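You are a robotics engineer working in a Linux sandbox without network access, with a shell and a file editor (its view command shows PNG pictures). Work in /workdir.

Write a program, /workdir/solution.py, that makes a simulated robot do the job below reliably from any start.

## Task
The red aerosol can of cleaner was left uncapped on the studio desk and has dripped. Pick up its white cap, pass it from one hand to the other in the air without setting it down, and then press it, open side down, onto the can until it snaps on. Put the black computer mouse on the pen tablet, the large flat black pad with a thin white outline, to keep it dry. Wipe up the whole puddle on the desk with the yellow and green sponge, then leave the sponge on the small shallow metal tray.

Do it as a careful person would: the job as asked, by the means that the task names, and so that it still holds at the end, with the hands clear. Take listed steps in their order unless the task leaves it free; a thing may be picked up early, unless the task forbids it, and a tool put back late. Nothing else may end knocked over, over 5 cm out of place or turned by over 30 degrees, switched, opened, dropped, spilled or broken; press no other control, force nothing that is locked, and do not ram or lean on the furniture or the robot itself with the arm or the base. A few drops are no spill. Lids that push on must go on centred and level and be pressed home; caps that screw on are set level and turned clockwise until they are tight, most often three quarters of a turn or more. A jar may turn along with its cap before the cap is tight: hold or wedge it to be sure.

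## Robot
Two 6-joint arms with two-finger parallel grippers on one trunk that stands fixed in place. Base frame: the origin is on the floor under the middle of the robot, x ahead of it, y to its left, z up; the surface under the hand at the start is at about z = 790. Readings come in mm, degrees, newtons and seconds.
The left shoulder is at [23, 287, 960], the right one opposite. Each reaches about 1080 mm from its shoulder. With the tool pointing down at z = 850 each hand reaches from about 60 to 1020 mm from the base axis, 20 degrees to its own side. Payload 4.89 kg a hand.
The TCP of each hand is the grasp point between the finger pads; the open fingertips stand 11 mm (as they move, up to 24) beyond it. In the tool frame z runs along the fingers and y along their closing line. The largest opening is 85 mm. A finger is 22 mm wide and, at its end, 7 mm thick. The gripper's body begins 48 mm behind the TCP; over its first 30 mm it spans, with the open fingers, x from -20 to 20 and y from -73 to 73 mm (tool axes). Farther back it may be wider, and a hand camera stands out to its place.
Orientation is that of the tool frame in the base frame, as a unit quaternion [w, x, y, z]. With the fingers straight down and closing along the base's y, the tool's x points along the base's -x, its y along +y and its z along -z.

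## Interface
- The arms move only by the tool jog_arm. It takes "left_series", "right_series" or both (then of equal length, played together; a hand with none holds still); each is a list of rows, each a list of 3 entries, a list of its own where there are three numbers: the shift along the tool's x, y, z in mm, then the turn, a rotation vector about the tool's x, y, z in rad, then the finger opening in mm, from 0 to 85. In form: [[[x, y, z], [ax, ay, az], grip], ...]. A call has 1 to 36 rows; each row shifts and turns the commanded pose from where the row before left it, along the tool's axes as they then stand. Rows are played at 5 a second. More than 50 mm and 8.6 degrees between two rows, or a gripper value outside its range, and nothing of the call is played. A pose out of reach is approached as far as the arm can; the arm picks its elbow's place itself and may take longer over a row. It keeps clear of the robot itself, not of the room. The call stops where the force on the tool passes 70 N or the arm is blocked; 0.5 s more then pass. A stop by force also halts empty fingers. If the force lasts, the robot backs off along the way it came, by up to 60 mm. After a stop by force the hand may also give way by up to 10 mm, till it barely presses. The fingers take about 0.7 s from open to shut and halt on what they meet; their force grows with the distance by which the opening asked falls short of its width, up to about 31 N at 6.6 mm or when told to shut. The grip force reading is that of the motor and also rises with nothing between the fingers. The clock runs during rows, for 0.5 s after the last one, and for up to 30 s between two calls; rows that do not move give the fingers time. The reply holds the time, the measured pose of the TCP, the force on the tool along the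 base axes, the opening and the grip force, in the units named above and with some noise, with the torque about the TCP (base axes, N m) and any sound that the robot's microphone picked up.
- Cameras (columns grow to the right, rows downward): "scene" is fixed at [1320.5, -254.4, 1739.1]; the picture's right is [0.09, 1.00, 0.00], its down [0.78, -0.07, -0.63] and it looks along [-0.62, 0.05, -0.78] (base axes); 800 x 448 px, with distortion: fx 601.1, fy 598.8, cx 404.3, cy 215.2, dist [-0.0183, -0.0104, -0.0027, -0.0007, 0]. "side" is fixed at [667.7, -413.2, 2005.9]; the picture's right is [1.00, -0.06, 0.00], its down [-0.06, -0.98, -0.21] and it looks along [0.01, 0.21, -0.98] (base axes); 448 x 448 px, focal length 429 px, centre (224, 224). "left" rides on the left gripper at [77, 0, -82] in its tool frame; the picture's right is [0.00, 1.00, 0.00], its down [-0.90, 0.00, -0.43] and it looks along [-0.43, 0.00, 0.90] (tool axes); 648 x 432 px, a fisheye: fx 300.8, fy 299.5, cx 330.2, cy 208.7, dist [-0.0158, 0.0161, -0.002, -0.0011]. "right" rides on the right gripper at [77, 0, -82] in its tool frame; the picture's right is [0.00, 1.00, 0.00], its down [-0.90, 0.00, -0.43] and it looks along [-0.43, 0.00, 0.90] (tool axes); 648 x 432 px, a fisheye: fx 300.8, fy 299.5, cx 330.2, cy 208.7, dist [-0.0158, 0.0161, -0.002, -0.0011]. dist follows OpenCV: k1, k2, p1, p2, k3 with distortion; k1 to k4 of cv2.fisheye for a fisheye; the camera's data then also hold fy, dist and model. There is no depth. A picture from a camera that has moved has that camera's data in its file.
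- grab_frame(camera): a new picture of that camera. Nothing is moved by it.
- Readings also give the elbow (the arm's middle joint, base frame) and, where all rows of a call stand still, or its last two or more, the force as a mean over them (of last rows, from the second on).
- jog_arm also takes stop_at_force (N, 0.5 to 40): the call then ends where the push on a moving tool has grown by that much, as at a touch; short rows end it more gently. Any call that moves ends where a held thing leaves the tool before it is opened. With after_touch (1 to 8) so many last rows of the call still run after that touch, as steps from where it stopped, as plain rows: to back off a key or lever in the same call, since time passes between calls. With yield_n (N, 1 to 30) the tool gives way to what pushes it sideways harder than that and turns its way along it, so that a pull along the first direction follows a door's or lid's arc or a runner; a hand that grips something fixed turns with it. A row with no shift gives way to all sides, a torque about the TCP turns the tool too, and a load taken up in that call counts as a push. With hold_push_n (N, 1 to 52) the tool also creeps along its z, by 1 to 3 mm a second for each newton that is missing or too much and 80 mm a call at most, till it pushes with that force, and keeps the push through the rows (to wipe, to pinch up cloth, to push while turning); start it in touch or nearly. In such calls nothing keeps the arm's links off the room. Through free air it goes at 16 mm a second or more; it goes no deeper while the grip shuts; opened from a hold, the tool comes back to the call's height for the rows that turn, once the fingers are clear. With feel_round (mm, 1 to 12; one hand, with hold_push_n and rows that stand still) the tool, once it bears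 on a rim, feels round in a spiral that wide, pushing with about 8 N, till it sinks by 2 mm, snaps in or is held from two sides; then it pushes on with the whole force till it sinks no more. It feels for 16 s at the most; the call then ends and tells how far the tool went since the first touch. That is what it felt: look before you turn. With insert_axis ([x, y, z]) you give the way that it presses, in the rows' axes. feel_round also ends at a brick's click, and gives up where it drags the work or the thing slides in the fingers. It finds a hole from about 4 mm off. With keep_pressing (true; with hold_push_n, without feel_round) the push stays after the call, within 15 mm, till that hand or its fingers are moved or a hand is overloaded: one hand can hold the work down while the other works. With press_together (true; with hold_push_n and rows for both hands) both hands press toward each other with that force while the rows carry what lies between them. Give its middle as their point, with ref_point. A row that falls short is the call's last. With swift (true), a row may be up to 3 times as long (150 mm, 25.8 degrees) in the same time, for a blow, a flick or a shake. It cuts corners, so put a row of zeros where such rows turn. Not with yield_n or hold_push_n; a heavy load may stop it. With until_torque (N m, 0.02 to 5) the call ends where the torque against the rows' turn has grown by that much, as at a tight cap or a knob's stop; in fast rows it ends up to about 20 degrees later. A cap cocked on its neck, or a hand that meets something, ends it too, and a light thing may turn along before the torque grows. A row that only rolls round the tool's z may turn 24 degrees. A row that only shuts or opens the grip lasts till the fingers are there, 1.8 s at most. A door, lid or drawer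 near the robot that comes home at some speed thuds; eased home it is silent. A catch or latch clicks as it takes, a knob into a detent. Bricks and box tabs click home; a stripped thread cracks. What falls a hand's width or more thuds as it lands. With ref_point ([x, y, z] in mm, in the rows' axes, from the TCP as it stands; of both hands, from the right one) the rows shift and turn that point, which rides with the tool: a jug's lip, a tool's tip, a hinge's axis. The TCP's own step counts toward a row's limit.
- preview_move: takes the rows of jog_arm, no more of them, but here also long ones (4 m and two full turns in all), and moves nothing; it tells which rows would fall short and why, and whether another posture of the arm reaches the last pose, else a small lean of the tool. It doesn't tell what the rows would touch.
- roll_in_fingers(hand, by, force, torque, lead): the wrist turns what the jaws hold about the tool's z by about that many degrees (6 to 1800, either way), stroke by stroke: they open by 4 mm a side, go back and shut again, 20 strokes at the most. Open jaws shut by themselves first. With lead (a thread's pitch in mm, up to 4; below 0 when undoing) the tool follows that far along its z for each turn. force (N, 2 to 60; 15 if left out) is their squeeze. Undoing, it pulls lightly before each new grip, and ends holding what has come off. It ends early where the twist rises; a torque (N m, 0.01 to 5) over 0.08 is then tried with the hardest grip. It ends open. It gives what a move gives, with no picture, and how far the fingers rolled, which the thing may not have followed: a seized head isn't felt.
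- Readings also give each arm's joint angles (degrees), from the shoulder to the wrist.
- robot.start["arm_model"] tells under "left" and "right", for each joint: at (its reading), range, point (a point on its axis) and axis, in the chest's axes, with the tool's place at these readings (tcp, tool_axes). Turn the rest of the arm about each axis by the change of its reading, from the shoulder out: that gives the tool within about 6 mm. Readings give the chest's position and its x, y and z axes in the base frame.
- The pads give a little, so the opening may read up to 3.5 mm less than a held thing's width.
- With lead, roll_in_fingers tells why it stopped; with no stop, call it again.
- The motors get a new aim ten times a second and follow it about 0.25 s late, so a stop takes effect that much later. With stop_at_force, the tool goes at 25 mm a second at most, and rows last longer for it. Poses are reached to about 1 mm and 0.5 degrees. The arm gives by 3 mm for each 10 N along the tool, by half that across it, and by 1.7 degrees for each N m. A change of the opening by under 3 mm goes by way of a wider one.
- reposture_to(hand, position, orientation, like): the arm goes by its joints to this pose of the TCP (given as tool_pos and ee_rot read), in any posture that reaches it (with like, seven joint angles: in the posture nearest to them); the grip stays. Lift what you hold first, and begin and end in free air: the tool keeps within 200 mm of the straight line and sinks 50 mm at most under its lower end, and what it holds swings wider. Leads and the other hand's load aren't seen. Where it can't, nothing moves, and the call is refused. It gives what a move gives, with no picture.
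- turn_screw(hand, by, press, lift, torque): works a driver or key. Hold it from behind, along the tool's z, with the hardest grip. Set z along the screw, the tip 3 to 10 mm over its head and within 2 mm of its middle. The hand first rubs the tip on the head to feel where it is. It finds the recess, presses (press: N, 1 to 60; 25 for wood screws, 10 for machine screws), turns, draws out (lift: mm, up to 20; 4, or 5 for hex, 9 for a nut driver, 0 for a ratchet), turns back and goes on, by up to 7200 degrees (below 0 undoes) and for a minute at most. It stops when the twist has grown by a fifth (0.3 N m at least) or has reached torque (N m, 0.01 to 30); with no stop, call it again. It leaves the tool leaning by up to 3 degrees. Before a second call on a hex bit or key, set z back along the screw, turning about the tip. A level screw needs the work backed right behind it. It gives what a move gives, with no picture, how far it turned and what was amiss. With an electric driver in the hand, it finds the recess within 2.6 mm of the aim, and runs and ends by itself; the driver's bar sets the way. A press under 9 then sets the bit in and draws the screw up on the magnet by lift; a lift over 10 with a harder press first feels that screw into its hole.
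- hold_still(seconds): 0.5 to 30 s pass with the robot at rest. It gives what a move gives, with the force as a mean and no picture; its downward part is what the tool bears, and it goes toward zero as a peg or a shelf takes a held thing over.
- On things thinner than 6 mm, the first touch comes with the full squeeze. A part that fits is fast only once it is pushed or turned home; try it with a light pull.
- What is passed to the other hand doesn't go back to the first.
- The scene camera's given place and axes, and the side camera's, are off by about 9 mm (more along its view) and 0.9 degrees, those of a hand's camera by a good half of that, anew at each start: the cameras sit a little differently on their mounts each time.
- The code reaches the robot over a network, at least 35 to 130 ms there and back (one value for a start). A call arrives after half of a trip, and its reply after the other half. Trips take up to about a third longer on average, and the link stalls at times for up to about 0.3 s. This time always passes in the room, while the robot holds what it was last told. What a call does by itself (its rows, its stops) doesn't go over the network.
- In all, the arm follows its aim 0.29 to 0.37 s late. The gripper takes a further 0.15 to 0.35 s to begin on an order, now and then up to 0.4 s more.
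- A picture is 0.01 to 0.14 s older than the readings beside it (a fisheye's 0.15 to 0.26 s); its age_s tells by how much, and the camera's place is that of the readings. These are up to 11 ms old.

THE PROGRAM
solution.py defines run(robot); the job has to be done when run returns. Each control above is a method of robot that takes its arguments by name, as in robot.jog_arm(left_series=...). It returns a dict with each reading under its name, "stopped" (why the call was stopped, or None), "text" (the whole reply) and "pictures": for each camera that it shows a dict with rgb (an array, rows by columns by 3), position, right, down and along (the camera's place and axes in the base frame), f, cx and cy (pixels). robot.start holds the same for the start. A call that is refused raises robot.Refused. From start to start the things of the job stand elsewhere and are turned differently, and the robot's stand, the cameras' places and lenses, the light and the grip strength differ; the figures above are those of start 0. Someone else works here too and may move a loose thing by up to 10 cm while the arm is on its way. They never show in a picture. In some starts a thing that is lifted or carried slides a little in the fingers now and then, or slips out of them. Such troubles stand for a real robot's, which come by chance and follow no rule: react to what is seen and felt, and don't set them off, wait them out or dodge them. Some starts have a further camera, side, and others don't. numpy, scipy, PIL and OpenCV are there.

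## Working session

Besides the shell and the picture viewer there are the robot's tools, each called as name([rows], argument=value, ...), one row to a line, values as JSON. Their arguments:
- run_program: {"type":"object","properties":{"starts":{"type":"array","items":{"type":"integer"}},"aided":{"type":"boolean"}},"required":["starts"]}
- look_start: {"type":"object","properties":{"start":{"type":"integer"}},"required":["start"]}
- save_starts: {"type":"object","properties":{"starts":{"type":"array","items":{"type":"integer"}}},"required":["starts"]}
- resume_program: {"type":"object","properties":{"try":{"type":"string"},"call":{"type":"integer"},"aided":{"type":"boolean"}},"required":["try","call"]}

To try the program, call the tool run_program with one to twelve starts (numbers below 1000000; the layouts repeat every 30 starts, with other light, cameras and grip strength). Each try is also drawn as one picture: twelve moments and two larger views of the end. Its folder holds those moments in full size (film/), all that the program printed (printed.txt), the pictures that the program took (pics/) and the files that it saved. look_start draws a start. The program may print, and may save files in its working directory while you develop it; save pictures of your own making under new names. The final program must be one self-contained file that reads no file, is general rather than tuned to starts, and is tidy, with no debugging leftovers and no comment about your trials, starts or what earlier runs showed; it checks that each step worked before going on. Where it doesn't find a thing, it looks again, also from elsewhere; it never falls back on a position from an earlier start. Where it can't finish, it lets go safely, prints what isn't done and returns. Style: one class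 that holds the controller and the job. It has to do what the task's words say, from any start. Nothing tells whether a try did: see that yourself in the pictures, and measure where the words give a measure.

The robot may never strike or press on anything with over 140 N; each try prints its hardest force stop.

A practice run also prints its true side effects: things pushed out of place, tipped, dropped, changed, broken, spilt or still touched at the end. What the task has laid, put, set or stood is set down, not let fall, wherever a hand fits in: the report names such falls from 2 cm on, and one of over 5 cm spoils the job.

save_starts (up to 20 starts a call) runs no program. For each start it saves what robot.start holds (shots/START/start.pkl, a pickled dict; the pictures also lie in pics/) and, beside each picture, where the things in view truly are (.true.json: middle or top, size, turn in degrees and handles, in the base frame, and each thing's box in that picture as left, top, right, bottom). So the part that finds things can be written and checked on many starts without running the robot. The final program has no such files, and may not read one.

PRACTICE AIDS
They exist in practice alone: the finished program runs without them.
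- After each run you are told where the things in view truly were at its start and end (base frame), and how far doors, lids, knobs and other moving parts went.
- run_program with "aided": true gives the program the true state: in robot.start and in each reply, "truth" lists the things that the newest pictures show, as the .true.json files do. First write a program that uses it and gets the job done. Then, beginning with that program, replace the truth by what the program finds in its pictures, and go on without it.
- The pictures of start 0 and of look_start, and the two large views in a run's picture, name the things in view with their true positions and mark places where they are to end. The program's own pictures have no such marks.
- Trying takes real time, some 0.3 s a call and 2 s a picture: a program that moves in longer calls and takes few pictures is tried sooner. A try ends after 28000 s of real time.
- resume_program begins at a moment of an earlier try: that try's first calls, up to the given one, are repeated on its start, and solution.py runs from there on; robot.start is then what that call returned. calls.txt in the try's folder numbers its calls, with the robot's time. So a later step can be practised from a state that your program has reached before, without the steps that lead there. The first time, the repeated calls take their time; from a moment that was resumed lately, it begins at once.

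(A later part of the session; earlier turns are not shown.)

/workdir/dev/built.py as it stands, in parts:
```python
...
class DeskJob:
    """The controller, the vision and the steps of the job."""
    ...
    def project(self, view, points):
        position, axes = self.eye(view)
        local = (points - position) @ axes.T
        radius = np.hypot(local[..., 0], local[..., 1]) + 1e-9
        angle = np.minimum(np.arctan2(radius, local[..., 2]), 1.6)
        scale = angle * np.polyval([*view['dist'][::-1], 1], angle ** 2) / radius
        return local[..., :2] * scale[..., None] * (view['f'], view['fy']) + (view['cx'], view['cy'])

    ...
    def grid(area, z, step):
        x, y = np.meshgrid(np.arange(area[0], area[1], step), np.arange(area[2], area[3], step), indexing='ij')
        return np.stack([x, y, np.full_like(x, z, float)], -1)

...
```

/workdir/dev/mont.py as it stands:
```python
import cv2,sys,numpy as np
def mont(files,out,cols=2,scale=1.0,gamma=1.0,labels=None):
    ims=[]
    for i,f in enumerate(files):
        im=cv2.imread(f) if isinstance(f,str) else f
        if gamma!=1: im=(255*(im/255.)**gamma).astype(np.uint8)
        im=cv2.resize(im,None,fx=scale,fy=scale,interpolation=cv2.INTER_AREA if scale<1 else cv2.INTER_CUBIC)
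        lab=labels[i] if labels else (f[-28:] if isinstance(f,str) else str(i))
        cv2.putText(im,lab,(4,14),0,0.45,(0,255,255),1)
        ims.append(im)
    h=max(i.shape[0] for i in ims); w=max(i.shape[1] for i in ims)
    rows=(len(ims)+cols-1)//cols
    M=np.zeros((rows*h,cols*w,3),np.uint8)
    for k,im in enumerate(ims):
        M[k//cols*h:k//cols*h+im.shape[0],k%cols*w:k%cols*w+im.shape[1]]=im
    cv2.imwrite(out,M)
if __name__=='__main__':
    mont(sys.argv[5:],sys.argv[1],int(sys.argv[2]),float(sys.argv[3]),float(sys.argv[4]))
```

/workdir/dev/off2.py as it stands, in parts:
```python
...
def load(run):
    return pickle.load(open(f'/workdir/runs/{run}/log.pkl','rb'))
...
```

```bash
cd /workdir; cat > dev/t_seq2.py <<'EOF'
import sys,glob,json,re,os; sys.path.insert(0,'/workdir/dev')
import numpy as np, cv2, built
from mont import mont
class R: start=None
j=built.DeskJob(R)
def view(f):
    c=json.load(open(f[:-4]+'.json')); hand=f[:-4].split('_')[-1]
    return dict(c,hand=hand,position=np.array(c['position']),axes=np.array([c[k] for k in('right','down','along')]),bgr=cv2.imread(f))
def top(v,area):
    g=j.grid(area,790.,1.25); p=j.project(v,g).astype(np.float32)
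    im=cv2.remap(v['bgr'],p,None,cv2.INTER_CUBIC).astype(np.float32)
    m=np.median(im.reshape(-1,3),0); im=np.clip((im+8)/(m+8),0,3)
    return np.clip(110*im**1.3,0,255).astype(np.uint8)
ims=[];labs=[]
run=sys.argv[1]; t0,t1=map(float,sys.argv[2:4])
d=f'/workdir/runs/{run}/'
pics=sorted([f for f in glob.glob(d+'pics/*.png') if not os.path.basename(f).startswith('000')],key=lambda f:int(os.path.basename(f).split('_')[0]))
ts=[float(l.split()[1]) for l in open(d+'calls.txt') if 'grab_frame' in l]
txt=open(d+('out.txt' if os.path.exists(d+'out.txt') else 'printed.txt')).read()
cap=[float(x) for x in re.search(r'cap is at \[(.*?)\]',txt).group(1).split()]
area=(cap[0]-120,cap[0]+160,cap[1]-220,cap[1]+260)
for f,t in zip(pics,ts):
    if t0<t<t1: ims.append(top(view(f),area)); labs.append(run[-3:]+f' t={t:.0f} '+f[-9:-4])
mont(ims,'/workdir/dev/m1.png',3,1.0,1.0,labs)
EOF
python3 dev/t_seq2.py 039_start139 215 420; cp dev/m1.png dev/m2.png; python3 dev/t_seq2.py 039_start138 220 420
```

```text
(no output)
```

View /workdir/dev/m2.png

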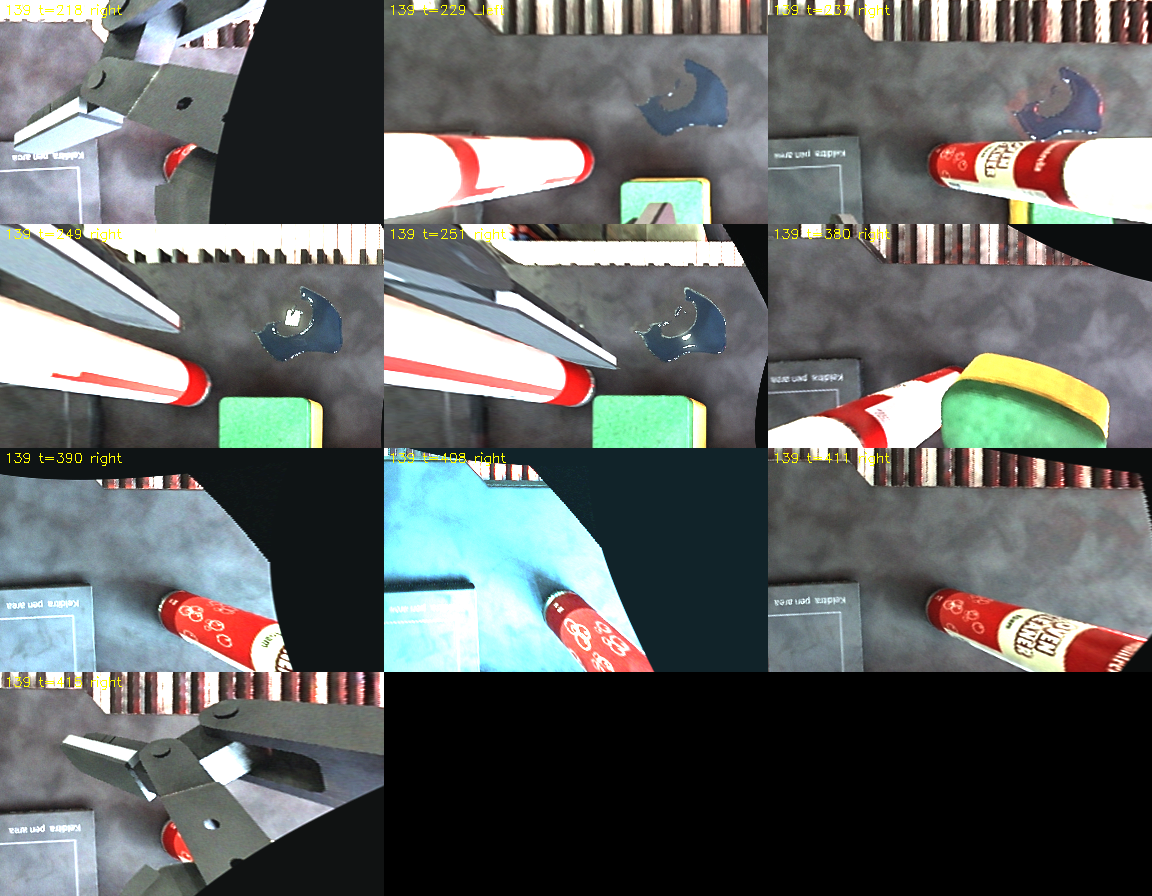

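View /workdir/dev/m1.png

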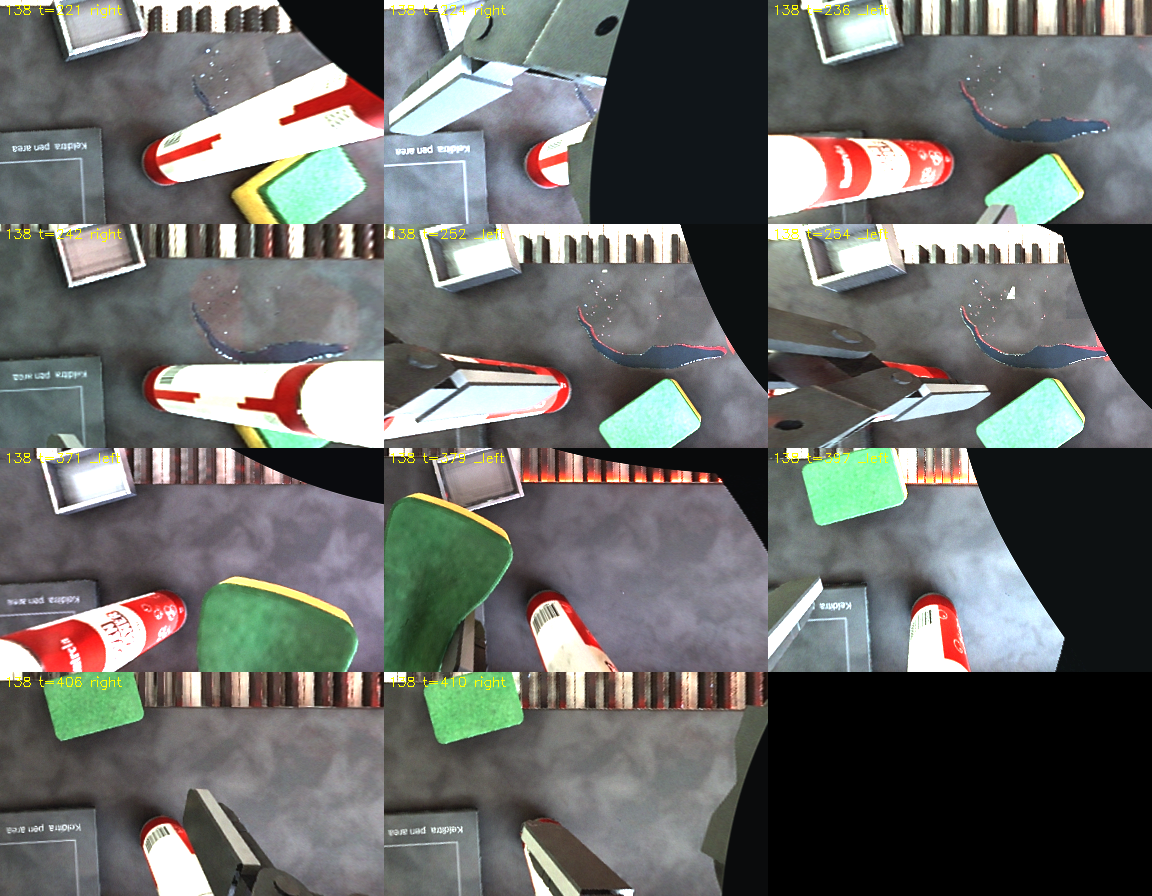

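run_program(starts=[151,152,153,154,155,156,157,158,159,160])

```text
start 151: the program ran to its end; ended at 387 s after 149 calls; force stops 0; side effects: none; picture: runs/040_start151/film.png
truly, at the start (base frame, mm): lid middle [630.0, -80.0, 816.0], turned -90.0 degrees; oven cleaner can middle [748.0, -89.0, 887.0], turned 5.0 degrees; computer mouse middle [777.0, 228.0, 811.0], turned -180.0 degrees; pen tablet middle [790.0, -390.0, 794.0], turned -87.0 degrees; bench sponge middle [783.0, 28.0, 806.0]; parts tray middle [612.0, -369.0, 797.0], turned 8.0 degrees; stage piano a sharp seven key middle [527.0, -279.0, 736.0], turned to -0.0 degrees (shut 0.0, open 3.0); stage piano g sharp seven key middle [527.0, -253.0, 736.0], turned to -0.0 degrees (shut 0.0, open 3.0); stage piano c eight key middle [500.0, -312.0, 728.0], turned to -0.0 degrees (shut 0.0, open 3.0); stage piano b seven key middle [490.0, -291.0, 728.0], turned to -0.0 degrees (shut 0.0, open 3.0); stage piano f sharp seven key middle [527.0, -227.0, 736.0], turned to -0.0 degrees (shut 0.0, open 3.0); stage piano a seven key middle [489.0, -266.0, 728.0], turned to -0.0 degrees (shut 0.0, open 3.0); stage piano g seven key middle [489.0, -240.0, 728.0], turned to -0.0 degrees (shut 0.0, open 3.0); stage piano f seven key middle [490.0, -215.0, 728.0], turned to -0.0 degrees (shut 0.0, open 3.0); stage piano d sharp seven key middle [527.0, -184.0, 736.0], turned to -0.0 degrees (shut 0.0, open 3.0); stage piano e seven key middle [491.0, -196.0, 728.0], turned to -0.0 degrees (shut 0.0, open 3.0)
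truly, at the end (base frame, mm): lid middle [748.0, -91.0, 980.0], turned -103.0 degrees; oven cleaner can middle [748.0, -91.0, 887.0], turned 6.0 degrees; computer mouse middle [800.0, -389.0, 819.0], turned 119.0 degrees; pen tablet middle [790.0, -390.0, 794.0], turned -87.0 degrees; bench sponge middle [610.0, -367.0, 820.0]; parts tray middle [612.0, -369.0, 797.0], turned 8.0 degrees; stage piano f sharp three key middle [527.0, 434.0, 736.0], turned to -0.0 degrees (shut 0.0, open 3.0); stage piano g sharp three key middle [527.0, 408.0, 736.0], turned to -0.0 degrees (shut 0.0, open 3.0); stage piano g three key middle [490.0, 420.0, 728.0], turned to -0.0 degrees (shut 0.0, open 3.0); stage piano f three key middle [490.0, 446.0, 728.0], turned to -0.0 degrees (shut 0.0, open 3.0); stage piano d sharp three key middle [527.0, 476.0, 736.0], turned to -0.0 degrees (shut 0.0, open 3.0); stage piano a sharp three key middle [527.0, 381.0, 736.0], turned to -0.0 degrees (shut 0.0, open 3.0); stage piano a three key middle [490.0, 395.0, 728.0], turned to -0.0 degrees (shut 0.0, open 3.0); stage piano e three key middle [491.0, 465.0, 728.0], turned to -0.0 degrees (shut 0.0, open 3.0); stage piano b three key middle [490.0, 370.0, 728.0], turned to -0.0 degrees (shut 0.0, open 3.0); stage piano d three key middle [492.0, 490.0, 728.0], turned to -0.0 degrees (shut 0.0, open 3.0)
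truly, parts that move: stage piano a sharp seven key turns from 0 (shut) to 3 (open) degrees: -0 at the start, -0 to -0 on the way, -0 at the end; stage piano g sharp seven key turns from 0 (shut) to 3 (open) degrees: -0 at the start, -0 to -0 on the way, -0 at the end; stage piano c eight key turns from 0 (shut) to 3 (open) degrees: -0 at the start, -0 to -0 on the way, -0 at the end; stage piano b seven key turns from 0 (shut) to 3 (open) degrees: -0 at the start, -0 to -0 on the way, -0 at the end; stage piano f sharp seven key turns from 0 (shut) to 3 (open) degrees: -0 at the start, -0 to -0 on the way, -0 at the end; stage piano a seven key turns from 0 (shut) to 3 (open) degrees: -0 at the start, -0 to -0 on the way, -0 at the end; stage piano g seven key turns from 0 (shut) to 3 (open) degrees: -0 at the start, -0 to -0 on the way, -0 at the end; stage piano f seven key turns from 0 (shut) to 3 (open) degrees: -0 at the start, -0 to -0 on the way, -0 at the end
  21.0 s: the can is at [748. -88.]
  21.0 s: the tablet is at [ 800. -389.]
  21.0 s: the tray is at [ 612. -368.]
  21.0 s: the cap is at [630. -79.]
  21.0 s: the mouse is at [778. 228.]
  21.0 s: the sponge is at [783.  29.]
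  75.4 s: the cap is passed from the left hand to the right
  97.3 s: the cap has snapped on
 101.6 s: done: press the cap onto the can
 165.1 s: the mouse is set down at [ 610. -110.]
 213.0 s: the mouse is set down at [ 800. -388.]
 222.0 s: done: put the mouse on the tablet
 265.7 s: the sponge is drawn into the open
 347.6 s: done: wipe up the puddle
 372.4 s: the sponge is set down at [ 610. -367.]
 381.5 s: done: put the sponge on the tray
The job is done.

start 152: the program ran to its end; ended at 364 s after 135 calls; force stops 0; side effects: none; picture: runs/040_start152/film.png
truly, at the start (base frame, mm): lid middle [530.0, -80.0, 816.0], turned -90.0 degrees; oven cleaner can middle [673.0, -48.0, 887.0], turned -159.0 degrees; computer mouse middle [611.0, 277.0, 811.0], turned 172.0 degrees; pen tablet middle [690.0, -390.0, 794.0], turned -87.0 degrees; bench sponge middle [675.0, 92.0, 806.0]; parts tray middle [490.0, -436.0, 797.0], turned -9.0 degrees; clip launcher track four pan knob middle [851.0, -318.0, 839.0], turned to 135.0 degrees (shut 0.0, open 270.0); clip launcher track five pan knob middle [852.0, -350.0, 839.0], turned to 135.0 degrees (shut 0.0, open 270.0); clip launcher track three pan knob middle [849.0, -286.0, 839.0], turned to 135.0 degrees (shut 0.0, open 270.0); clip launcher track six pan knob middle [854.0, -382.0, 839.0], turned to 135.0 degrees (shut 0.0, open 270.0); clip launcher track two pan knob middle [847.0, -254.0, 839.0], turned to 135.0 degrees (shut 0.0, open 270.0); clip launcher track one pan knob middle [846.0, -222.0, 839.0], turned to 135.0 degrees (shut 0.0, open 270.0); clip launcher tap button middle [853.0, -452.0, 833.0], slid to -0.0 (shut 0.0, open 2.0); stage piano f sharp five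 key middle [427.0, 104.0, 736.0], turned to -0.0 degrees (shut 0.0, open 3.0); stage piano g sharp five key middle [427.0, 77.0, 736.0], turned to -0.0 degrees (shut 0.0, open 3.0); stage piano a sharp five key middle [427.0, 51.0, 736.0], turned to -0.0 degrees (shut 0.0, open 3.0)
truly, at the end (base frame, mm): lid middle [673.0, -48.0, 980.0], turned -79.0 degrees; oven cleaner can middle [673.0, -48.0, 887.0], turned -160.0 degrees; computer mouse middle [698.0, -390.0, 819.0], turned 121.0 degrees; pen tablet middle [690.0, -390.0, 794.0], turned -87.0 degrees; bench sponge middle [490.0, -435.0, 820.0]; parts tray middle [490.0, -436.0, 797.0], turned -9.0 degrees; wrist rest middle [565.0, 580.0, 798.0], turned -89.0 degrees; stage piano f sharp three key middle [427.0, 434.0, 736.0], turned to -0.0 degrees (shut 0.0, open 3.0); stage piano g sharp three key middle [427.0, 408.0, 736.0], turned to -0.0 degrees (shut 0.0, open 3.0); stage piano d sharp three key middle [427.0, 476.0, 736.0], turned to -0.0 degrees (shut 0.0, open 3.0); stage piano a sharp three key middle [427.0, 381.0, 736.0], turned to -0.0 degrees (shut 0.0, open 3.0); stage piano c sharp three key middle [427.0, 504.0, 736.0], turned to -0.0 degrees (shut 0.0, open 3.0); stage piano c sharp four key middle [427.0, 339.0, 736.0], turned to -0.0 degrees (shut 0.0, open 3.0); stage piano g three key middle [390.0, 420.0, 728.0], turned to -0.0 degrees (shut 0.0, open 3.0); stage piano f three key middle [390.0, 446.0, 728.0], turned to -0.0 degrees (shut 0.0, open 3.0); stage piano e three key middle [391.0, 465.0, 728.0], turned to -0.0 degrees (shut 0.0, open 3.0)
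truly, parts that move: clip launcher track four pan knob turns from 0 (shut) to 270 (open) degrees: 135 at the start, 135 to 135 on the way, 135 at the end; clip launcher track five pan knob turns from 0 (shut) to 270 (open) degrees: 135 at the start, 135 to 135 on the way, 135 at the end; clip launcher track three pan knob turns from 0 (shut) to 270 (open) degrees: 135 at the start, 135 to 135 on the way, 135 at the end; clip launcher track six pan knob turns from 0 (shut) to 270 (open) degrees: 135 at the start, 135 to 135 on the way, 135 at the end; clip launcher track two pan knob turns from 0 (shut) to 270 (open) degrees: 135 at the start, 135 to 135 on the way, 135 at the end; clip launcher track one pan knob turns from 0 (shut) to 270 (open) degrees: 135 at the start, 135 to 135 on the way, 135 at the end; clip launcher tap button slides from 0 (shut) to 2 (open) mm: -0 at the start, -0 to -0 on the way, -0 at the end; stage piano f sharp five key turns from 0 (shut) to 3 (open) degrees: -0 at the start, -0 to -0 on the way, -0 at the end
  20.6 s: the can is at [673. -48.]
  20.6 s: the tablet is at [ 700. -389.]
  20.6 s: the tray is at [ 490. -435.]
  20.6 s: the cap is at [530. -80.]
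  20.6 s: the mouse is at [611. 277.]
  20.6 s: the sponge is at [675.  92.]
  76.4 s: the cap is passed from the left hand to the right
  96.6 s: the cap has snapped on
 100.8 s: done: press the cap onto the can
 177.8 s: the mouse is set down at [ 701. -388.]
 186.8 s: done: put the mouse on the tablet
 285.3 s: done: wipe up the puddle
 305.7 s: the sponge is set down at [ 510. -110.]
 350.1 s: the sponge is set down at [ 491. -435.]
 359.4 s: done: put the sponge on the tray
The job is done.

start 153: the program ran to its end; ended at 375 s after 138 calls; force stops 0; side effects: none; picture: runs/040_start153/film.png
truly, at the start (base frame, mm): lid middle [680.0, -80.0, 816.0], turned -90.0 degrees; oven cleaner can middle [780.0, -83.0, 887.0], turned -129.0 degrees; computer mouse middle [653.0, 225.0, 811.0], turned 63.0 degrees; pen tablet middle [840.0, -390.0, 794.0], turned -87.0 degrees; bench sponge middle [820.0, 60.0, 806.0]; parts tray middle [606.0, -406.0, 797.0], turned -84.0 degrees; stage piano a sharp seven key middle [577.0, -279.0, 736.0], turned to -0.0 degrees (shut 0.0, open 3.0); stage piano b seven key middle [540.0, -291.0, 728.0], turned to -0.0 degrees (shut 0.0, open 3.0); stage piano c eight key middle [550.0, -312.0, 728.0], turned to -0.0 degrees (shut 0.0, open 3.0); stage piano g sharp seven key middle [577.0, -253.0, 736.0], turned to -0.0 degrees (shut 0.0, open 3.0); stage piano a sharp four key middle [577.0, 216.0, 736.0], turned to -0.0 degrees (shut 0.0, open 3.0); stage piano a seven key middle [539.0, -266.0, 728.0], turned to -0.0 degrees (shut 0.0, open 3.0); stage piano c sharp five key middle [577.0, 174.0, 736.0], turned to -0.0 degrees (shut 0.0, open 3.0); stage piano g sharp four key middle [577.0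, 243.0, 736.0], turned to -0.0 degrees (shut 0.0, open 3.0); stage piano d sharp five key middle [577.0, 146.0, 736.0], turned to -0.0 degrees (shut 0.0, open 3.0); stage piano b four key middle [540.0, 205.0, 728.0], turned to -0.0 degrees (shut 0.0, open 3.0)
truly, at the end (base frame, mm): lid middle [780.0, -83.0, 980.0], turned -116.0 degrees; oven cleaner can middle [780.0, -83.0, 887.0], turned -129.0 degrees; computer mouse middle [851.0, -390.0, 819.0], turned 62.0 degrees; pen tablet middle [840.0, -390.0, 794.0], turned -87.0 degrees; bench sponge middle [605.0, -404.0, 820.0]; parts tray middle [606.0, -406.0, 797.0], turned -84.0 degrees; stage piano g three key middle [540.0, 420.0, 728.0], turned to -0.0 degrees (shut 0.0, open 3.0); stage piano f three key middle [540.0, 446.0, 728.0], turned to -0.0 degrees (shut 0.0, open 3.0); stage piano a three key middle [540.0, 395.0, 728.0], turned to -0.0 degrees (shut 0.0, open 3.0); stage piano e three key middle [541.0, 465.0, 728.0], turned to -0.0 degrees (shut 0.0, open 3.0); stage piano f sharp three key middle [577.0, 434.0, 736.0], turned to -0.0 degrees (shut 0.0, open 3.0); stage piano g sharp three key middle [577.0, 408.0, 736.0], turned to -0.0 degrees (shut 0.0, open 3.0); stage piano b three key middle [540.0, 370.0, 728.0], turned to -0.0 degrees (shut 0.0, open 3.0); stage piano d three key middle [542.0, 490.0, 728.0], turned to -0.0 degrees (shut 0.0, open 3.0); stage piano d sharp three key middle [577.0, 476.0, 736.0], turned to -0.0 degrees (shut 0.0, open 3.0); stage piano a sharp three key middle [577.0, 381.0, 736.0], turned to -0.0 degrees (shut 0.0, open 3.0)
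truly, parts that move: stage piano a sharp seven key turns from 0 (shut) to 3 (open) degrees: -0 at the start, -0 to -0 on the way, -0 at the end; stage piano b seven key turns from 0 (shut) to 3 (open) degrees: -0 at the start, -0 to -0 on the way, -0 at the end; stage piano c eight key turns from 0 (shut) to 3 (open) degrees: -0 at the start, -0 to -0 on the way, -0 at the end; stage piano g sharp seven key turns from 0 (shut) to 3 (open) degrees: -0 at the start, -0 to -0 on the way, -0 at the end; stage piano a sharp four key turns from 0 (shut) to 3 (open) degrees: -0 at the start, -0 to -0 on the way, -0 at the end; stage piano a seven key turns from 0 (shut) to 3 (open) degrees: -0 at the start, -0 to -0 on the way, -0 at the end; stage piano c sharp five key turns from 0 (shut) to 3 (open) degrees: -0 at the start, -0 to -0 on the way, -0 at the end; stage piano g sharp four key turns from 0 (shut) to 3 (open) degrees: -0 at the start, -0 to -0 on the way, -0 at the end
  22.4 s: the can is at [780. -83.]
  22.4 s: the tablet is at [ 850. -390.]
  22.4 s: the tray is at [ 606. -406.]
  22.4 s: the cap is at [680. -80.]
  22.4 s: the mouse is at [654. 225.]
  22.4 s: the sponge is at [821.  60.]
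  77.7 s: the cap is passed from the left hand to the right
  98.4 s: the cap has snapped on
 102.8 s: done: press the cap onto the can
 170.4 s: the mouse is set down at [ 850. -390.]
 181.7 s: done: put the mouse on the tablet
 291.3 s: done: wipe up the puddle
 313.4 s: the sponge is set down at [ 658. -111.]
 361.4 s: the sponge is set down at [ 605. -406.]
 371.1 s: done: put the sponge on the tray
The job is done.

start 154: the program ran to its end; ended at 321 s after 121 calls; force stops 0; side effects: none; picture: runs/040_start154/film.png
truly, at the start (base frame, mm): lid middle [580.0, -80.0, 816.0], turned -90.0 degrees; oven cleaner can middle [718.0, -56.0, 887.0], turned 8.0 degrees; computer mouse middle [544.0, 224.0, 811.0], turned 39.0 degrees; pen tablet middle [740.0, -390.0, 794.0], turned -87.0 degrees; bench sponge middle [701.0, 96.0, 806.0]; parts tray middle [509.0, -255.0, 797.0], turned 113.0 degrees
truly, at the end (base frame, mm): lid middle [717.0, -56.0, 980.0], turned -81.0 degrees; oven cleaner can middle [717.0, -56.0, 887.0], turned 8.0 degrees; computer mouse middle [752.0, -387.0, 819.0], turned -60.0 degrees; pen tablet middle [740.0, -390.0, 794.0], turned -87.0 degrees; bench sponge middle [508.0, -257.0, 820.0]; parts tray middle [509.0, -255.0, 797.0], turned 113.0 degrees; stage piano f sharp three key middle [477.0, 434.0, 736.0], turned to -0.0 degrees (shut 0.0, open 3.0); stage piano g sharp three key middle [477.0, 408.0, 736.0], turned to -0.0 degrees (shut 0.0, open 3.0); wrist rest middle [615.0, 580.0, 798.0], turned -89.0 degrees; stage piano d sharp three key middle [477.0, 476.0, 736.0], turned to -0.0 degrees (shut 0.0, open 3.0); stage piano a sharp three key middle [477.0, 381.0, 736.0], turned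 to -0.0 degrees (shut 0.0, open 3.0); stage piano c sharp three key middle [477.0, 504.0, 736.0], turned to -0.0 degrees (shut 0.0, open 3.0); stage piano g three key middle [440.0, 420.0, 728.0], turned to -0.0 degrees (shut 0.0, open 3.0); stage piano f three key middle [440.0, 446.0, 728.0], turned to -0.0 degrees (shut 0.0, open 3.0); stage piano e three key middle [441.0, 465.0, 728.0], turned to -0.0 degrees (shut 0.0, open 3.0); stage piano a three key middle [440.0, 395.0, 728.0], turned to -0.0 degrees (shut 0.0, open 3.0)
truly, parts that move: clip launcher track one pan knob turns from 0 (shut) to 270 (open) degrees: 135 at the start, 135 to 135 on the way, 135 at the end; clip launcher track two pan knob turns from 0 (shut) to 270 (open) degrees: 135 at the start, 135 to 135 on the way, 135 at the end; clip launcher track three pan knob turns from 0 (shut) to 270 (open) degrees: 135 at the start, 135 to 135 on the way, 135 at the end; clip launcher track four pan knob turns from 0 (shut) to 270 (open) degrees: 135 at the start, 135 to 135 on the way, 135 at the end; workstation c seven key turns from 0 (shut) to 3 (open) degrees: -0 at the start, -0 to -0 on the way, -0 at the end; workstation b six key turns from 0 (shut) to 3 (open) degrees: -0 at the start, -0 to -0 on the way, -0 at the end; clip launcher track five pan knob turns from 0 (shut) to 270 (open) degrees: 135 at the start, 135 to 135 on the way, 135 at the end; workstation a six key turns from 0 (shut) to 3 (open) degrees: -0 at the start, -0 to -0 on the way, -0 at the end
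  20.8 s: the can is at [717. -55.]
  20.8 s: the tablet is at [ 749. -389.]
  20.8 s: the tray is at [ 509. -254.]
  20.8 s: the cap is at [580. -79.]
  20.8 s: the mouse is at [543. 224.]
  20.8 s: the sponge is at [700.  97.]
  85.4 s: the cap is passed from the left hand to the right
 106.7 s: the cap has snapped on
 110.7 s: done: press the cap onto the can
 178.6 s: the mouse is set down at [ 751. -388.]
 187.5 s: done: put the mouse on the tablet
 274.7 s: done: wipe up the puddle
 299.7 s: the sponge is set down at [ 508. -256.]
 316.0 s: done: put the sponge on the tray
The job is done.

start 155: the program ran to its end; ended at 337 s after 124 calls; force stops 0; side effects: none; picture: runs/040_start155/film.png
truly, at the start (base frame, mm): lid middle [630.0, -80.0, 816.0], turned -90.0 degrees; oven cleaner can middle [732.0, -87.0, 887.0], turned -82.0 degrees; computer mouse middle [651.0, 238.0, 811.0], turned -84.0 degrees; pen tablet middle [790.0, -390.0, 794.0], turned -87.0 degrees; bench sponge middle [801.0, 92.0, 806.0]; parts tray middle [612.0, -363.0, 797.0], turned -105.0 degrees; stage piano d sharp five key middle [527.0, 146.0, 736.0], turned to -0.0 degrees (shut 0.0, open 3.0); stage piano f sharp five key middle [527.0, 104.0, 736.0], turned to -0.0 degrees (shut 0.0, open 3.0); stage piano c sharp five key middle [527.0, 174.0, 736.0], turned to -0.0 degrees (shut 0.0, open 3.0); stage piano g sharp five key middle [527.0, 77.0, 736.0], turned to -0.0 degrees (shut 0.0, open 3.0); stage piano a sharp five key middle [527.0, 51.0, 736.0], turned to -0.0 degrees (shut 0.0, open 3.0); stage piano f sharp seven key middle [527.0, -227.0, 736.0], turned to -0.0 degrees (shut 0.0, open 3.0); stage piano g sharp seven key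 middle [527.0, -253.0, 736.0], turned to -0.0 degrees (shut 0.0, open 3.0); stage piano a sharp four key middle [527.0, 216.0, 736.0], turned to -0.0 degrees (shut 0.0, open 3.0); stage piano e five key middle [491.0, 134.0, 728.0], turned to -0.0 degrees (shut 0.0, open 3.0); stage piano f five key middle [490.0, 115.0, 728.0], turned to -0.0 degrees (shut 0.0, open 3.0)
truly, at the end (base frame, mm): lid middle [731.0, -87.0, 980.0], turned -104.0 degrees; oven cleaner can middle [731.0, -87.0, 887.0], turned -82.0 degrees; computer mouse middle [801.0, -390.0, 819.0], turned -90.0 degrees; pen tablet middle [790.0, -390.0, 794.0], turned -87.0 degrees; bench sponge middle [613.0, -363.0, 820.0]; parts tray middle [612.0, -363.0, 797.0], turned -105.0 degrees; stage piano f sharp three key middle [527.0, 434.0, 736.0], turned to -0.0 degrees (shut 0.0, open 3.0); stage piano g sharp three key middle [527.0, 408.0, 736.0], turned to -0.0 degrees (shut 0.0, open 3.0); stage piano g three key middle [490.0, 420.0, 728.0], turned to -0.0 degrees (shut 0.0, open 3.0); stage piano f three key middle [490.0, 446.0, 728.0], turned to -0.0 degrees (shut 0.0, open 3.0); stage piano d sharp three key middle [527.0, 476.0, 736.0], turned to -0.0 degrees (shut 0.0, open 3.0); stage piano a sharp three key middle [527.0, 381.0, 736.0], turned to -0.0 degrees (shut 0.0, open 3.0); stage piano a three key middle [490.0, 395.0, 728.0], turned to -0.0 degrees (shut 0.0, open 3.0); stage piano e three key middle [491.0, 465.0, 728.0], turned to -0.0 degrees (shut 0.0, open 3.0); stage piano b three key middle [490.0, 370.0, 728.0], turned to -0.0 degrees (shut 0.0, open 3.0); stage piano d three key middle [492.0, 490.0, 728.0], turned to -0.0 degrees (shut 0.0, open 3.0)
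truly, parts that move: stage piano d sharp five key turns from 0 (shut) to 3 (open) degrees: -0 at the start, -0 to -0 on the way, -0 at the end; stage piano f sharp five key turns from 0 (shut) to 3 (open) degrees: -0 at the start, -0 to -0 on the way, -0 at the end; stage piano c sharp five key turns from 0 (shut) to 3 (open) degrees: -0 at the start, -0 to -0 on the way, -0 at the end; stage piano g sharp five key turns from 0 (shut) to 3 (open) degrees: -0 at the start, -0 to -0 on the way, -0 at the end; stage piano a sharp five key turns from 0 (shut) to 3 (open) degrees: -0 at the start, -0 to -0 on the way, -0 at the end; stage piano f sharp seven key turns from 0 (shut) to 3 (open) degrees: -0 at the start, -0 to -0 on the way, -0 at the end; stage piano g sharp seven key turns from 0 (shut) to 3 (open) degrees: -0 at the start, -0 to -0 on the way, -0 at the end; stage piano a sharp four key turns from 0 (shut) to 3 (open) degrees: -0 at the start, -0 to -0 on the way, -0 at the end
  20.7 s: the can is at [733. -87.]
  20.7 s: the tablet is at [ 801. -390.]
  20.7 s: the tray is at [ 613. -363.]
  20.7 s: the cap is at [631. -80.]
  20.7 s: the mouse is at [651. 239.]
  20.7 s: the sponge is at [802.  93.]
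  75.8 s: the cap is passed from the left hand to the right
  97.9 s: the cap has snapped on
 102.1 s: done: press the cap onto the can
 165.6 s: the mouse is set down at [ 800. -390.]
 175.2 s: done: put the mouse on the tablet
 219.6 s: the sponge is drawn into the open
 297.6 s: done: wipe up the puddle
 324.1 s: the sponge is set down at [ 613. -363.]
 331.1 s: done: put the sponge on the tray
The job is done.

start 156: the program ran to its end; ended at 332 s after 126 calls; force stops 0; side effects: none; picture: runs/040_start156/film.png
truly, at the start (base frame, mm): lid middle [580.0, -80.0, 816.0], turned -90.0 degrees; oven cleaner can middle [716.0, -114.0, 887.0], turned 103.0 degrees; computer mouse middle [693.0, 261.0, 811.0], turned -100.0 degrees; pen tablet middle [740.0, -390.0, 794.0], turned -87.0 degrees; bench sponge middle [720.0, 32.0, 806.0]; parts tray middle [546.0, -305.0, 797.0], turned -45.0 degrees; stage piano g sharp seven key middle [477.0, -253.0, 736.0], turned to -0.0 degrees (shut 0.0, open 3.0); stage piano a sharp seven key middle [477.0, -279.0, 736.0], turned to -0.0 degrees (shut 0.0, open 3.0); stage piano f sharp seven key middle [477.0, -227.0, 736.0], turned to -0.0 degrees (shut 0.0, open 3.0); stage piano d sharp seven key middle [477.0, -184.0, 736.0], turned to -0.0 degrees (shut 0.0, open 3.0); stage piano c sharp seven key middle [477.0, -156.0, 736.0], turned to -0.0 degrees (shut 0.0, open 3.0); stage piano a seven key middle [439.0, -266.0, 728.0], turned to -0.0 degrees (shut 0.0, open 3.0); stage piano c eight key middle [450.0, -312.0, 728.0], turned to -0.0 degrees (shut 0.0, open 3.0); stage piano g seven key middle [439.0, -240.0, 728.0], turned to -0.0 degrees (shut 0.0, open 3.0); stage piano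 b seven key middle [440.0, -291.0, 728.0], turned to -0.0 degrees (shut 0.0, open 3.0); stage piano f seven key middle [440.0, -215.0, 728.0], turned to -0.0 degrees (shut 0.0, open 3.0)
truly, at the end (base frame, mm): lid middle [715.0, -114.0, 980.0], turned -84.0 degrees; oven cleaner can middle [715.0, -114.0, 887.0], turned 103.0 degrees; computer mouse middle [750.0, -389.0, 819.0], turned -89.0 degrees; pen tablet middle [740.0, -390.0, 794.0], turned -87.0 degrees; bench sponge middle [544.0, -304.0, 820.0]; parts tray middle [546.0, -305.0, 797.0], turned -45.0 degrees; stage piano f sharp three key middle [477.0, 434.0, 736.0], turned to -0.0 degrees (shut 0.0, open 3.0); stage piano g sharp three key middle [477.0, 408.0, 736.0], turned to -0.0 degrees (shut 0.0, open 3.0); wrist rest middle [615.0, 580.0, 798.0], turned -89.0 degrees; stage piano d sharp three key middle [477.0, 476.0, 736.0], turned to -0.0 degrees (shut 0.0, open 3.0); stage piano a sharp three key middle [477.0, 381.0, 736.0], turned to -0.0 degrees (shut 0.0, open 3.0); stage piano c sharp three key middle [477.0, 504.0, 736.0], turned to -0.0 degrees (shut 0.0, open 3.0); stage piano g three key middle [440.0, 420.0, 728.0], turned to -0.0 degrees (shut 0.0, open 3.0); stage piano f three key middle [440.0, 446.0, 728.0], turned to -0.0 degrees (shut 0.0, open 3.0); stage piano e three key middle [441.0, 465.0, 728.0], turned to -0.0 degrees (shut 0.0, open 3.0); stage piano a three key middle [440.0, 395.0, 728.0], turned to -0.0 degrees (shut 0.0, open 3.0)
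truly, parts that move: stage piano g sharp seven key turns from 0 (shut) to 3 (open) degrees: -0 at the start, -0 to -0 on the way, -0 at the end; stage piano a sharp seven key turns from 0 (shut) to 3 (open) degrees: -0 at the start, -0 to -0 on the way, -0 at the end; stage piano f sharp seven key turns from 0 (shut) to 3 (open) degrees: -0 at the start, -0 to -0 on the way, -0 at the end; stage piano d sharp seven key turns from 0 (shut) to 3 (open) degrees: -0 at the start, -0 to -0 on the way, -0 at the end; stage piano c sharp seven key turns from 0 (shut) to 3 (open) degrees: -0 at the start, -0 to -0 on the way, -0 at the end; stage piano a seven key turns from 0 (shut) to 3 (open) degrees: -0 at the start, -0 to -0 on the way, -0 at the end; stage piano c eight key turns from 0 (shut) to 3 (open) degrees: -0 at the start, -0 to -0 on the way, -0 at the end; stage piano g seven key turns from 0 (shut) to 3 (open) degrees: -0 at the start, -0 to -0 on the way, -0 at the end
  20.7 s: the can is at [ 716. -113.]
  20.7 s: the tablet is at [ 751. -389.]
  20.7 s: the tray is at [ 547. -304.]
  20.7 s: the cap is at [580. -80.]
  20.7 s: the mouse is at [692. 261.]
  20.7 s: the sponge is at [720.  32.]
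  77.5 s: the cap is passed from the left hand to the right
 101.5 s: the cap has snapped on
 105.5 s: done: press the cap onto the can
 184.8 s: the mouse is set down at [ 750. -388.]
 194.8 s: done: put the mouse on the tablet
 283.1 s: done: wipe up the puddle
 309.6 s: the sponge is set down at [ 545. -305.]
 326.9 s: done: put the sponge on the tray
The job is done.

start 157: the program ran to its end; ended at 351 s after 123 calls; force stops 0; side effects: none; picture: runs/040_start157/film.png
truly, at the start (base frame, mm): lid middle [580.0, -80.0, 816.0], turned -90.0 degrees; oven cleaner can middle [692.0, -66.0, 887.0], turned -15.0 degrees; computer mouse middle [544.0, 275.0, 811.0], turned -147.0 degrees; pen tablet middle [740.0, -390.0, 794.0], turned -87.0 degrees; bench sponge middle [720.0, 60.0, 806.0]; parts tray middle [530.0, -191.0, 797.0], turned -61.0 degrees; clip launcher track two pan knob middle [897.0, -254.0, 839.0], turned to 135.0 degrees (shut 0.0, open 270.0); clip launcher track three pan knob middle [899.0, -286.0, 839.0], turned to 135.0 degrees (shut 0.0, open 270.0); stage piano a sharp seven key middle [477.0, -279.0, 736.0], turned to -0.0 degrees (shut 0.0, open 3.0); stage piano g sharp seven key middle [477.0, -253.0, 736.0], turned to -0.0 degrees (shut 0.0, open 3.0); clip launcher track one pan knob middle [896.0, -222.0, 839.0], turned to 135.0 degrees (shut 0.0, open 270.0); clip launcher track four pan knob middle [901.0, -318.0, 839.0], turned to 135.0 degrees (shut 0.0, open 270.0); stage piano f sharp seven key middle [477.0, -227.0, 736.0], turned to -0.0 degrees (shut 0.0, open 3.0); clip launcher track five pan knob middle [902.0, -350.0, 839.0], turned to 135.0 degrees (shut 0.0, open 270.0); stage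 piano d sharp seven key middle [477.0, -184.0, 736.0], turned to -0.0 degrees (shut 0.0, open 3.0); clip launcher track six pan knob middle [904.0, -382.0, 839.0], turned to 135.0 degrees (shut 0.0, open 270.0)
truly, at the end (base frame, mm): lid middle [692.0, -66.0, 980.0], turned -112.0 degrees; oven cleaner can middle [692.0, -66.0, 887.0], turned -16.0 degrees; computer mouse middle [749.0, -390.0, 819.0], turned 116.0 degrees; pen tablet middle [740.0, -390.0, 794.0], turned -87.0 degrees; bench sponge middle [530.0, -192.0, 820.0]; parts tray middle [530.0, -191.0, 797.0], turned -61.0 degrees; stage piano f sharp three key middle [477.0, 434.0, 736.0], turned to -0.0 degrees (shut 0.0, open 3.0); stage piano g sharp three key middle [477.0, 408.0, 736.0], turned to -0.0 degrees (shut 0.0, open 3.0); wrist rest middle [615.0, 580.0, 798.0], turned -89.0 degrees; stage piano d sharp three key middle [477.0, 476.0, 736.0], turned to -0.0 degrees (shut 0.0, open 3.0); stage piano a sharp three key middle [477.0, 381.0, 736.0], turned to -0.0 degrees (shut 0.0, open 3.0); stage piano g three key middle [440.0, 420.0, 728.0], turned to -0.0 degrees (shut 0.0, open 3.0); stage piano c sharp three key middle [477.0, 504.0, 736.0], turned to -0.0 degrees (shut 0.0, open 3.0); stage piano f three key middle [440.0, 446.0, 728.0], turned to -0.0 degrees (shut 0.0, open 3.0); stage piano e three key middle [441.0, 465.0, 728.0], turned to -0.0 degrees (shut 0.0, open 3.0); stage piano a three key middle [440.0, 395.0, 728.0], turned to -0.0 degrees (shut 0.0, open 3.0)
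truly, parts that move: clip launcher track two pan knob turns from 0 (shut) to 270 (open) degrees: 135 at the start, 135 to 135 on the way, 135 at the end; clip launcher track three pan knob turns from 0 (shut) to 270 (open) degrees: 135 at the start, 135 to 135 on the way, 135 at the end; stage piano a sharp seven key turns from 0 (shut) to 3 (open) degrees: -0 at the start, -0 to -0 on the way, -0 at the end; stage piano g sharp seven key turns from 0 (shut) to 3 (open) degrees: -0 at the start, -0 to -0 on the way, -0 at the end; clip launcher track one pan knob turns from 0 (shut) to 270 (open) degrees: 135 at the start, 135 to 135 on the way, 135 at the end; clip launcher track four pan knob turns from 0 (shut) to 270 (open) degrees: 135 at the start, 135 to 135 on the way, 135 at the end; stage piano f sharp seven key turns from 0 (shut) to 3 (open) degrees: -0 at the start, -0 to -0 on the way, -0 at the end; clip launcher track five pan knob turns from 0 (shut) to 270 (open) degrees: 135 at the start, 135 to 135 on the way, 135 at the end
  21.8 s: the can is at [692. -65.]
  21.8 s: the tablet is at [ 750. -390.]
  21.8 s: the tray is at [ 530. -191.]
  21.8 s: the cap is at [580. -80.]
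  21.8 s: the mouse is at [544. 275.]
  21.8 s: the sponge is at [719.  60.]
  80.7 s: the cap is passed from the left hand to the right
 104.9 s: the cap has snapped on
 109.4 s: done: press the cap onto the can
 140.9 s: the mouse is now at [533. 224.]
 187.6 s: the mouse is set down at [ 750. -389.]
 196.7 s: done: put the mouse on the tablet
 304.4 s: done: wipe up the puddle
 328.8 s: the sponge is set down at [ 530. -191.]
 346.4 s: done: put the sponge on the tray
The job is done.

start 158: the program ran to its end; ended at 317 s after 127 calls; force stops 0; side effects: none; picture: runs/040_start158/film.png
truly, at the start (base frame, mm): lid middle [530.0, -80.0, 816.0], turned -90.0 degrees; oven cleaner can middle [632.0, -109.0, 887.0], turned 6.0 degrees; computer mouse middle [566.0, 268.0, 811.0], turned -135.0 degrees; pen tablet middle [690.0, -390.0, 794.0], turned -87.0 degrees; bench sponge middle [684.0, 89.0, 806.0]; parts tray middle [469.0, -415.0, 797.0], turned -11.0 degrees; stage piano a sharp seven key middle [427.0, -279.0, 736.0], turned to -0.0 degrees (shut 0.0, open 3.0); stage piano g sharp seven key middle [427.0, -253.0, 736.0], turned to -0.0 degrees (shut 0.0, open 3.0); stage piano f sharp seven key middle [427.0, -226.0, 736.0], turned to -0.0 degrees (shut 0.0, open 3.0); stage piano d sharp seven key middle [427.0, -184.0, 736.0], turned to -0.0 degrees (shut 0.0, open 3.0); stage piano c sharp seven key middle [427.0, -156.0, 736.0], turned to -0.0 degrees (shut 0.0, open 3.0); stage piano c eight key middle [400.0, -312.0, 728.0], turned to -0.0 degrees (shut 0.0, open 3.0); stage piano a seven key middle [389.0, -265.0, 728.0], turned to -0.0 degrees (shut 0.0, open 3.0); stage piano b seven key middle [390.0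, -291.0, 728.0], turned to -0.0 degrees (shut 0.0, open 3.0); stage piano g seven key middle [389.0, -240.0, 728.0], turned to -0.0 degrees (shut 0.0, open 3.0); stage piano f seven key middle [390.0, -215.0, 728.0], turned to -0.0 degrees (shut 0.0, open 3.0)
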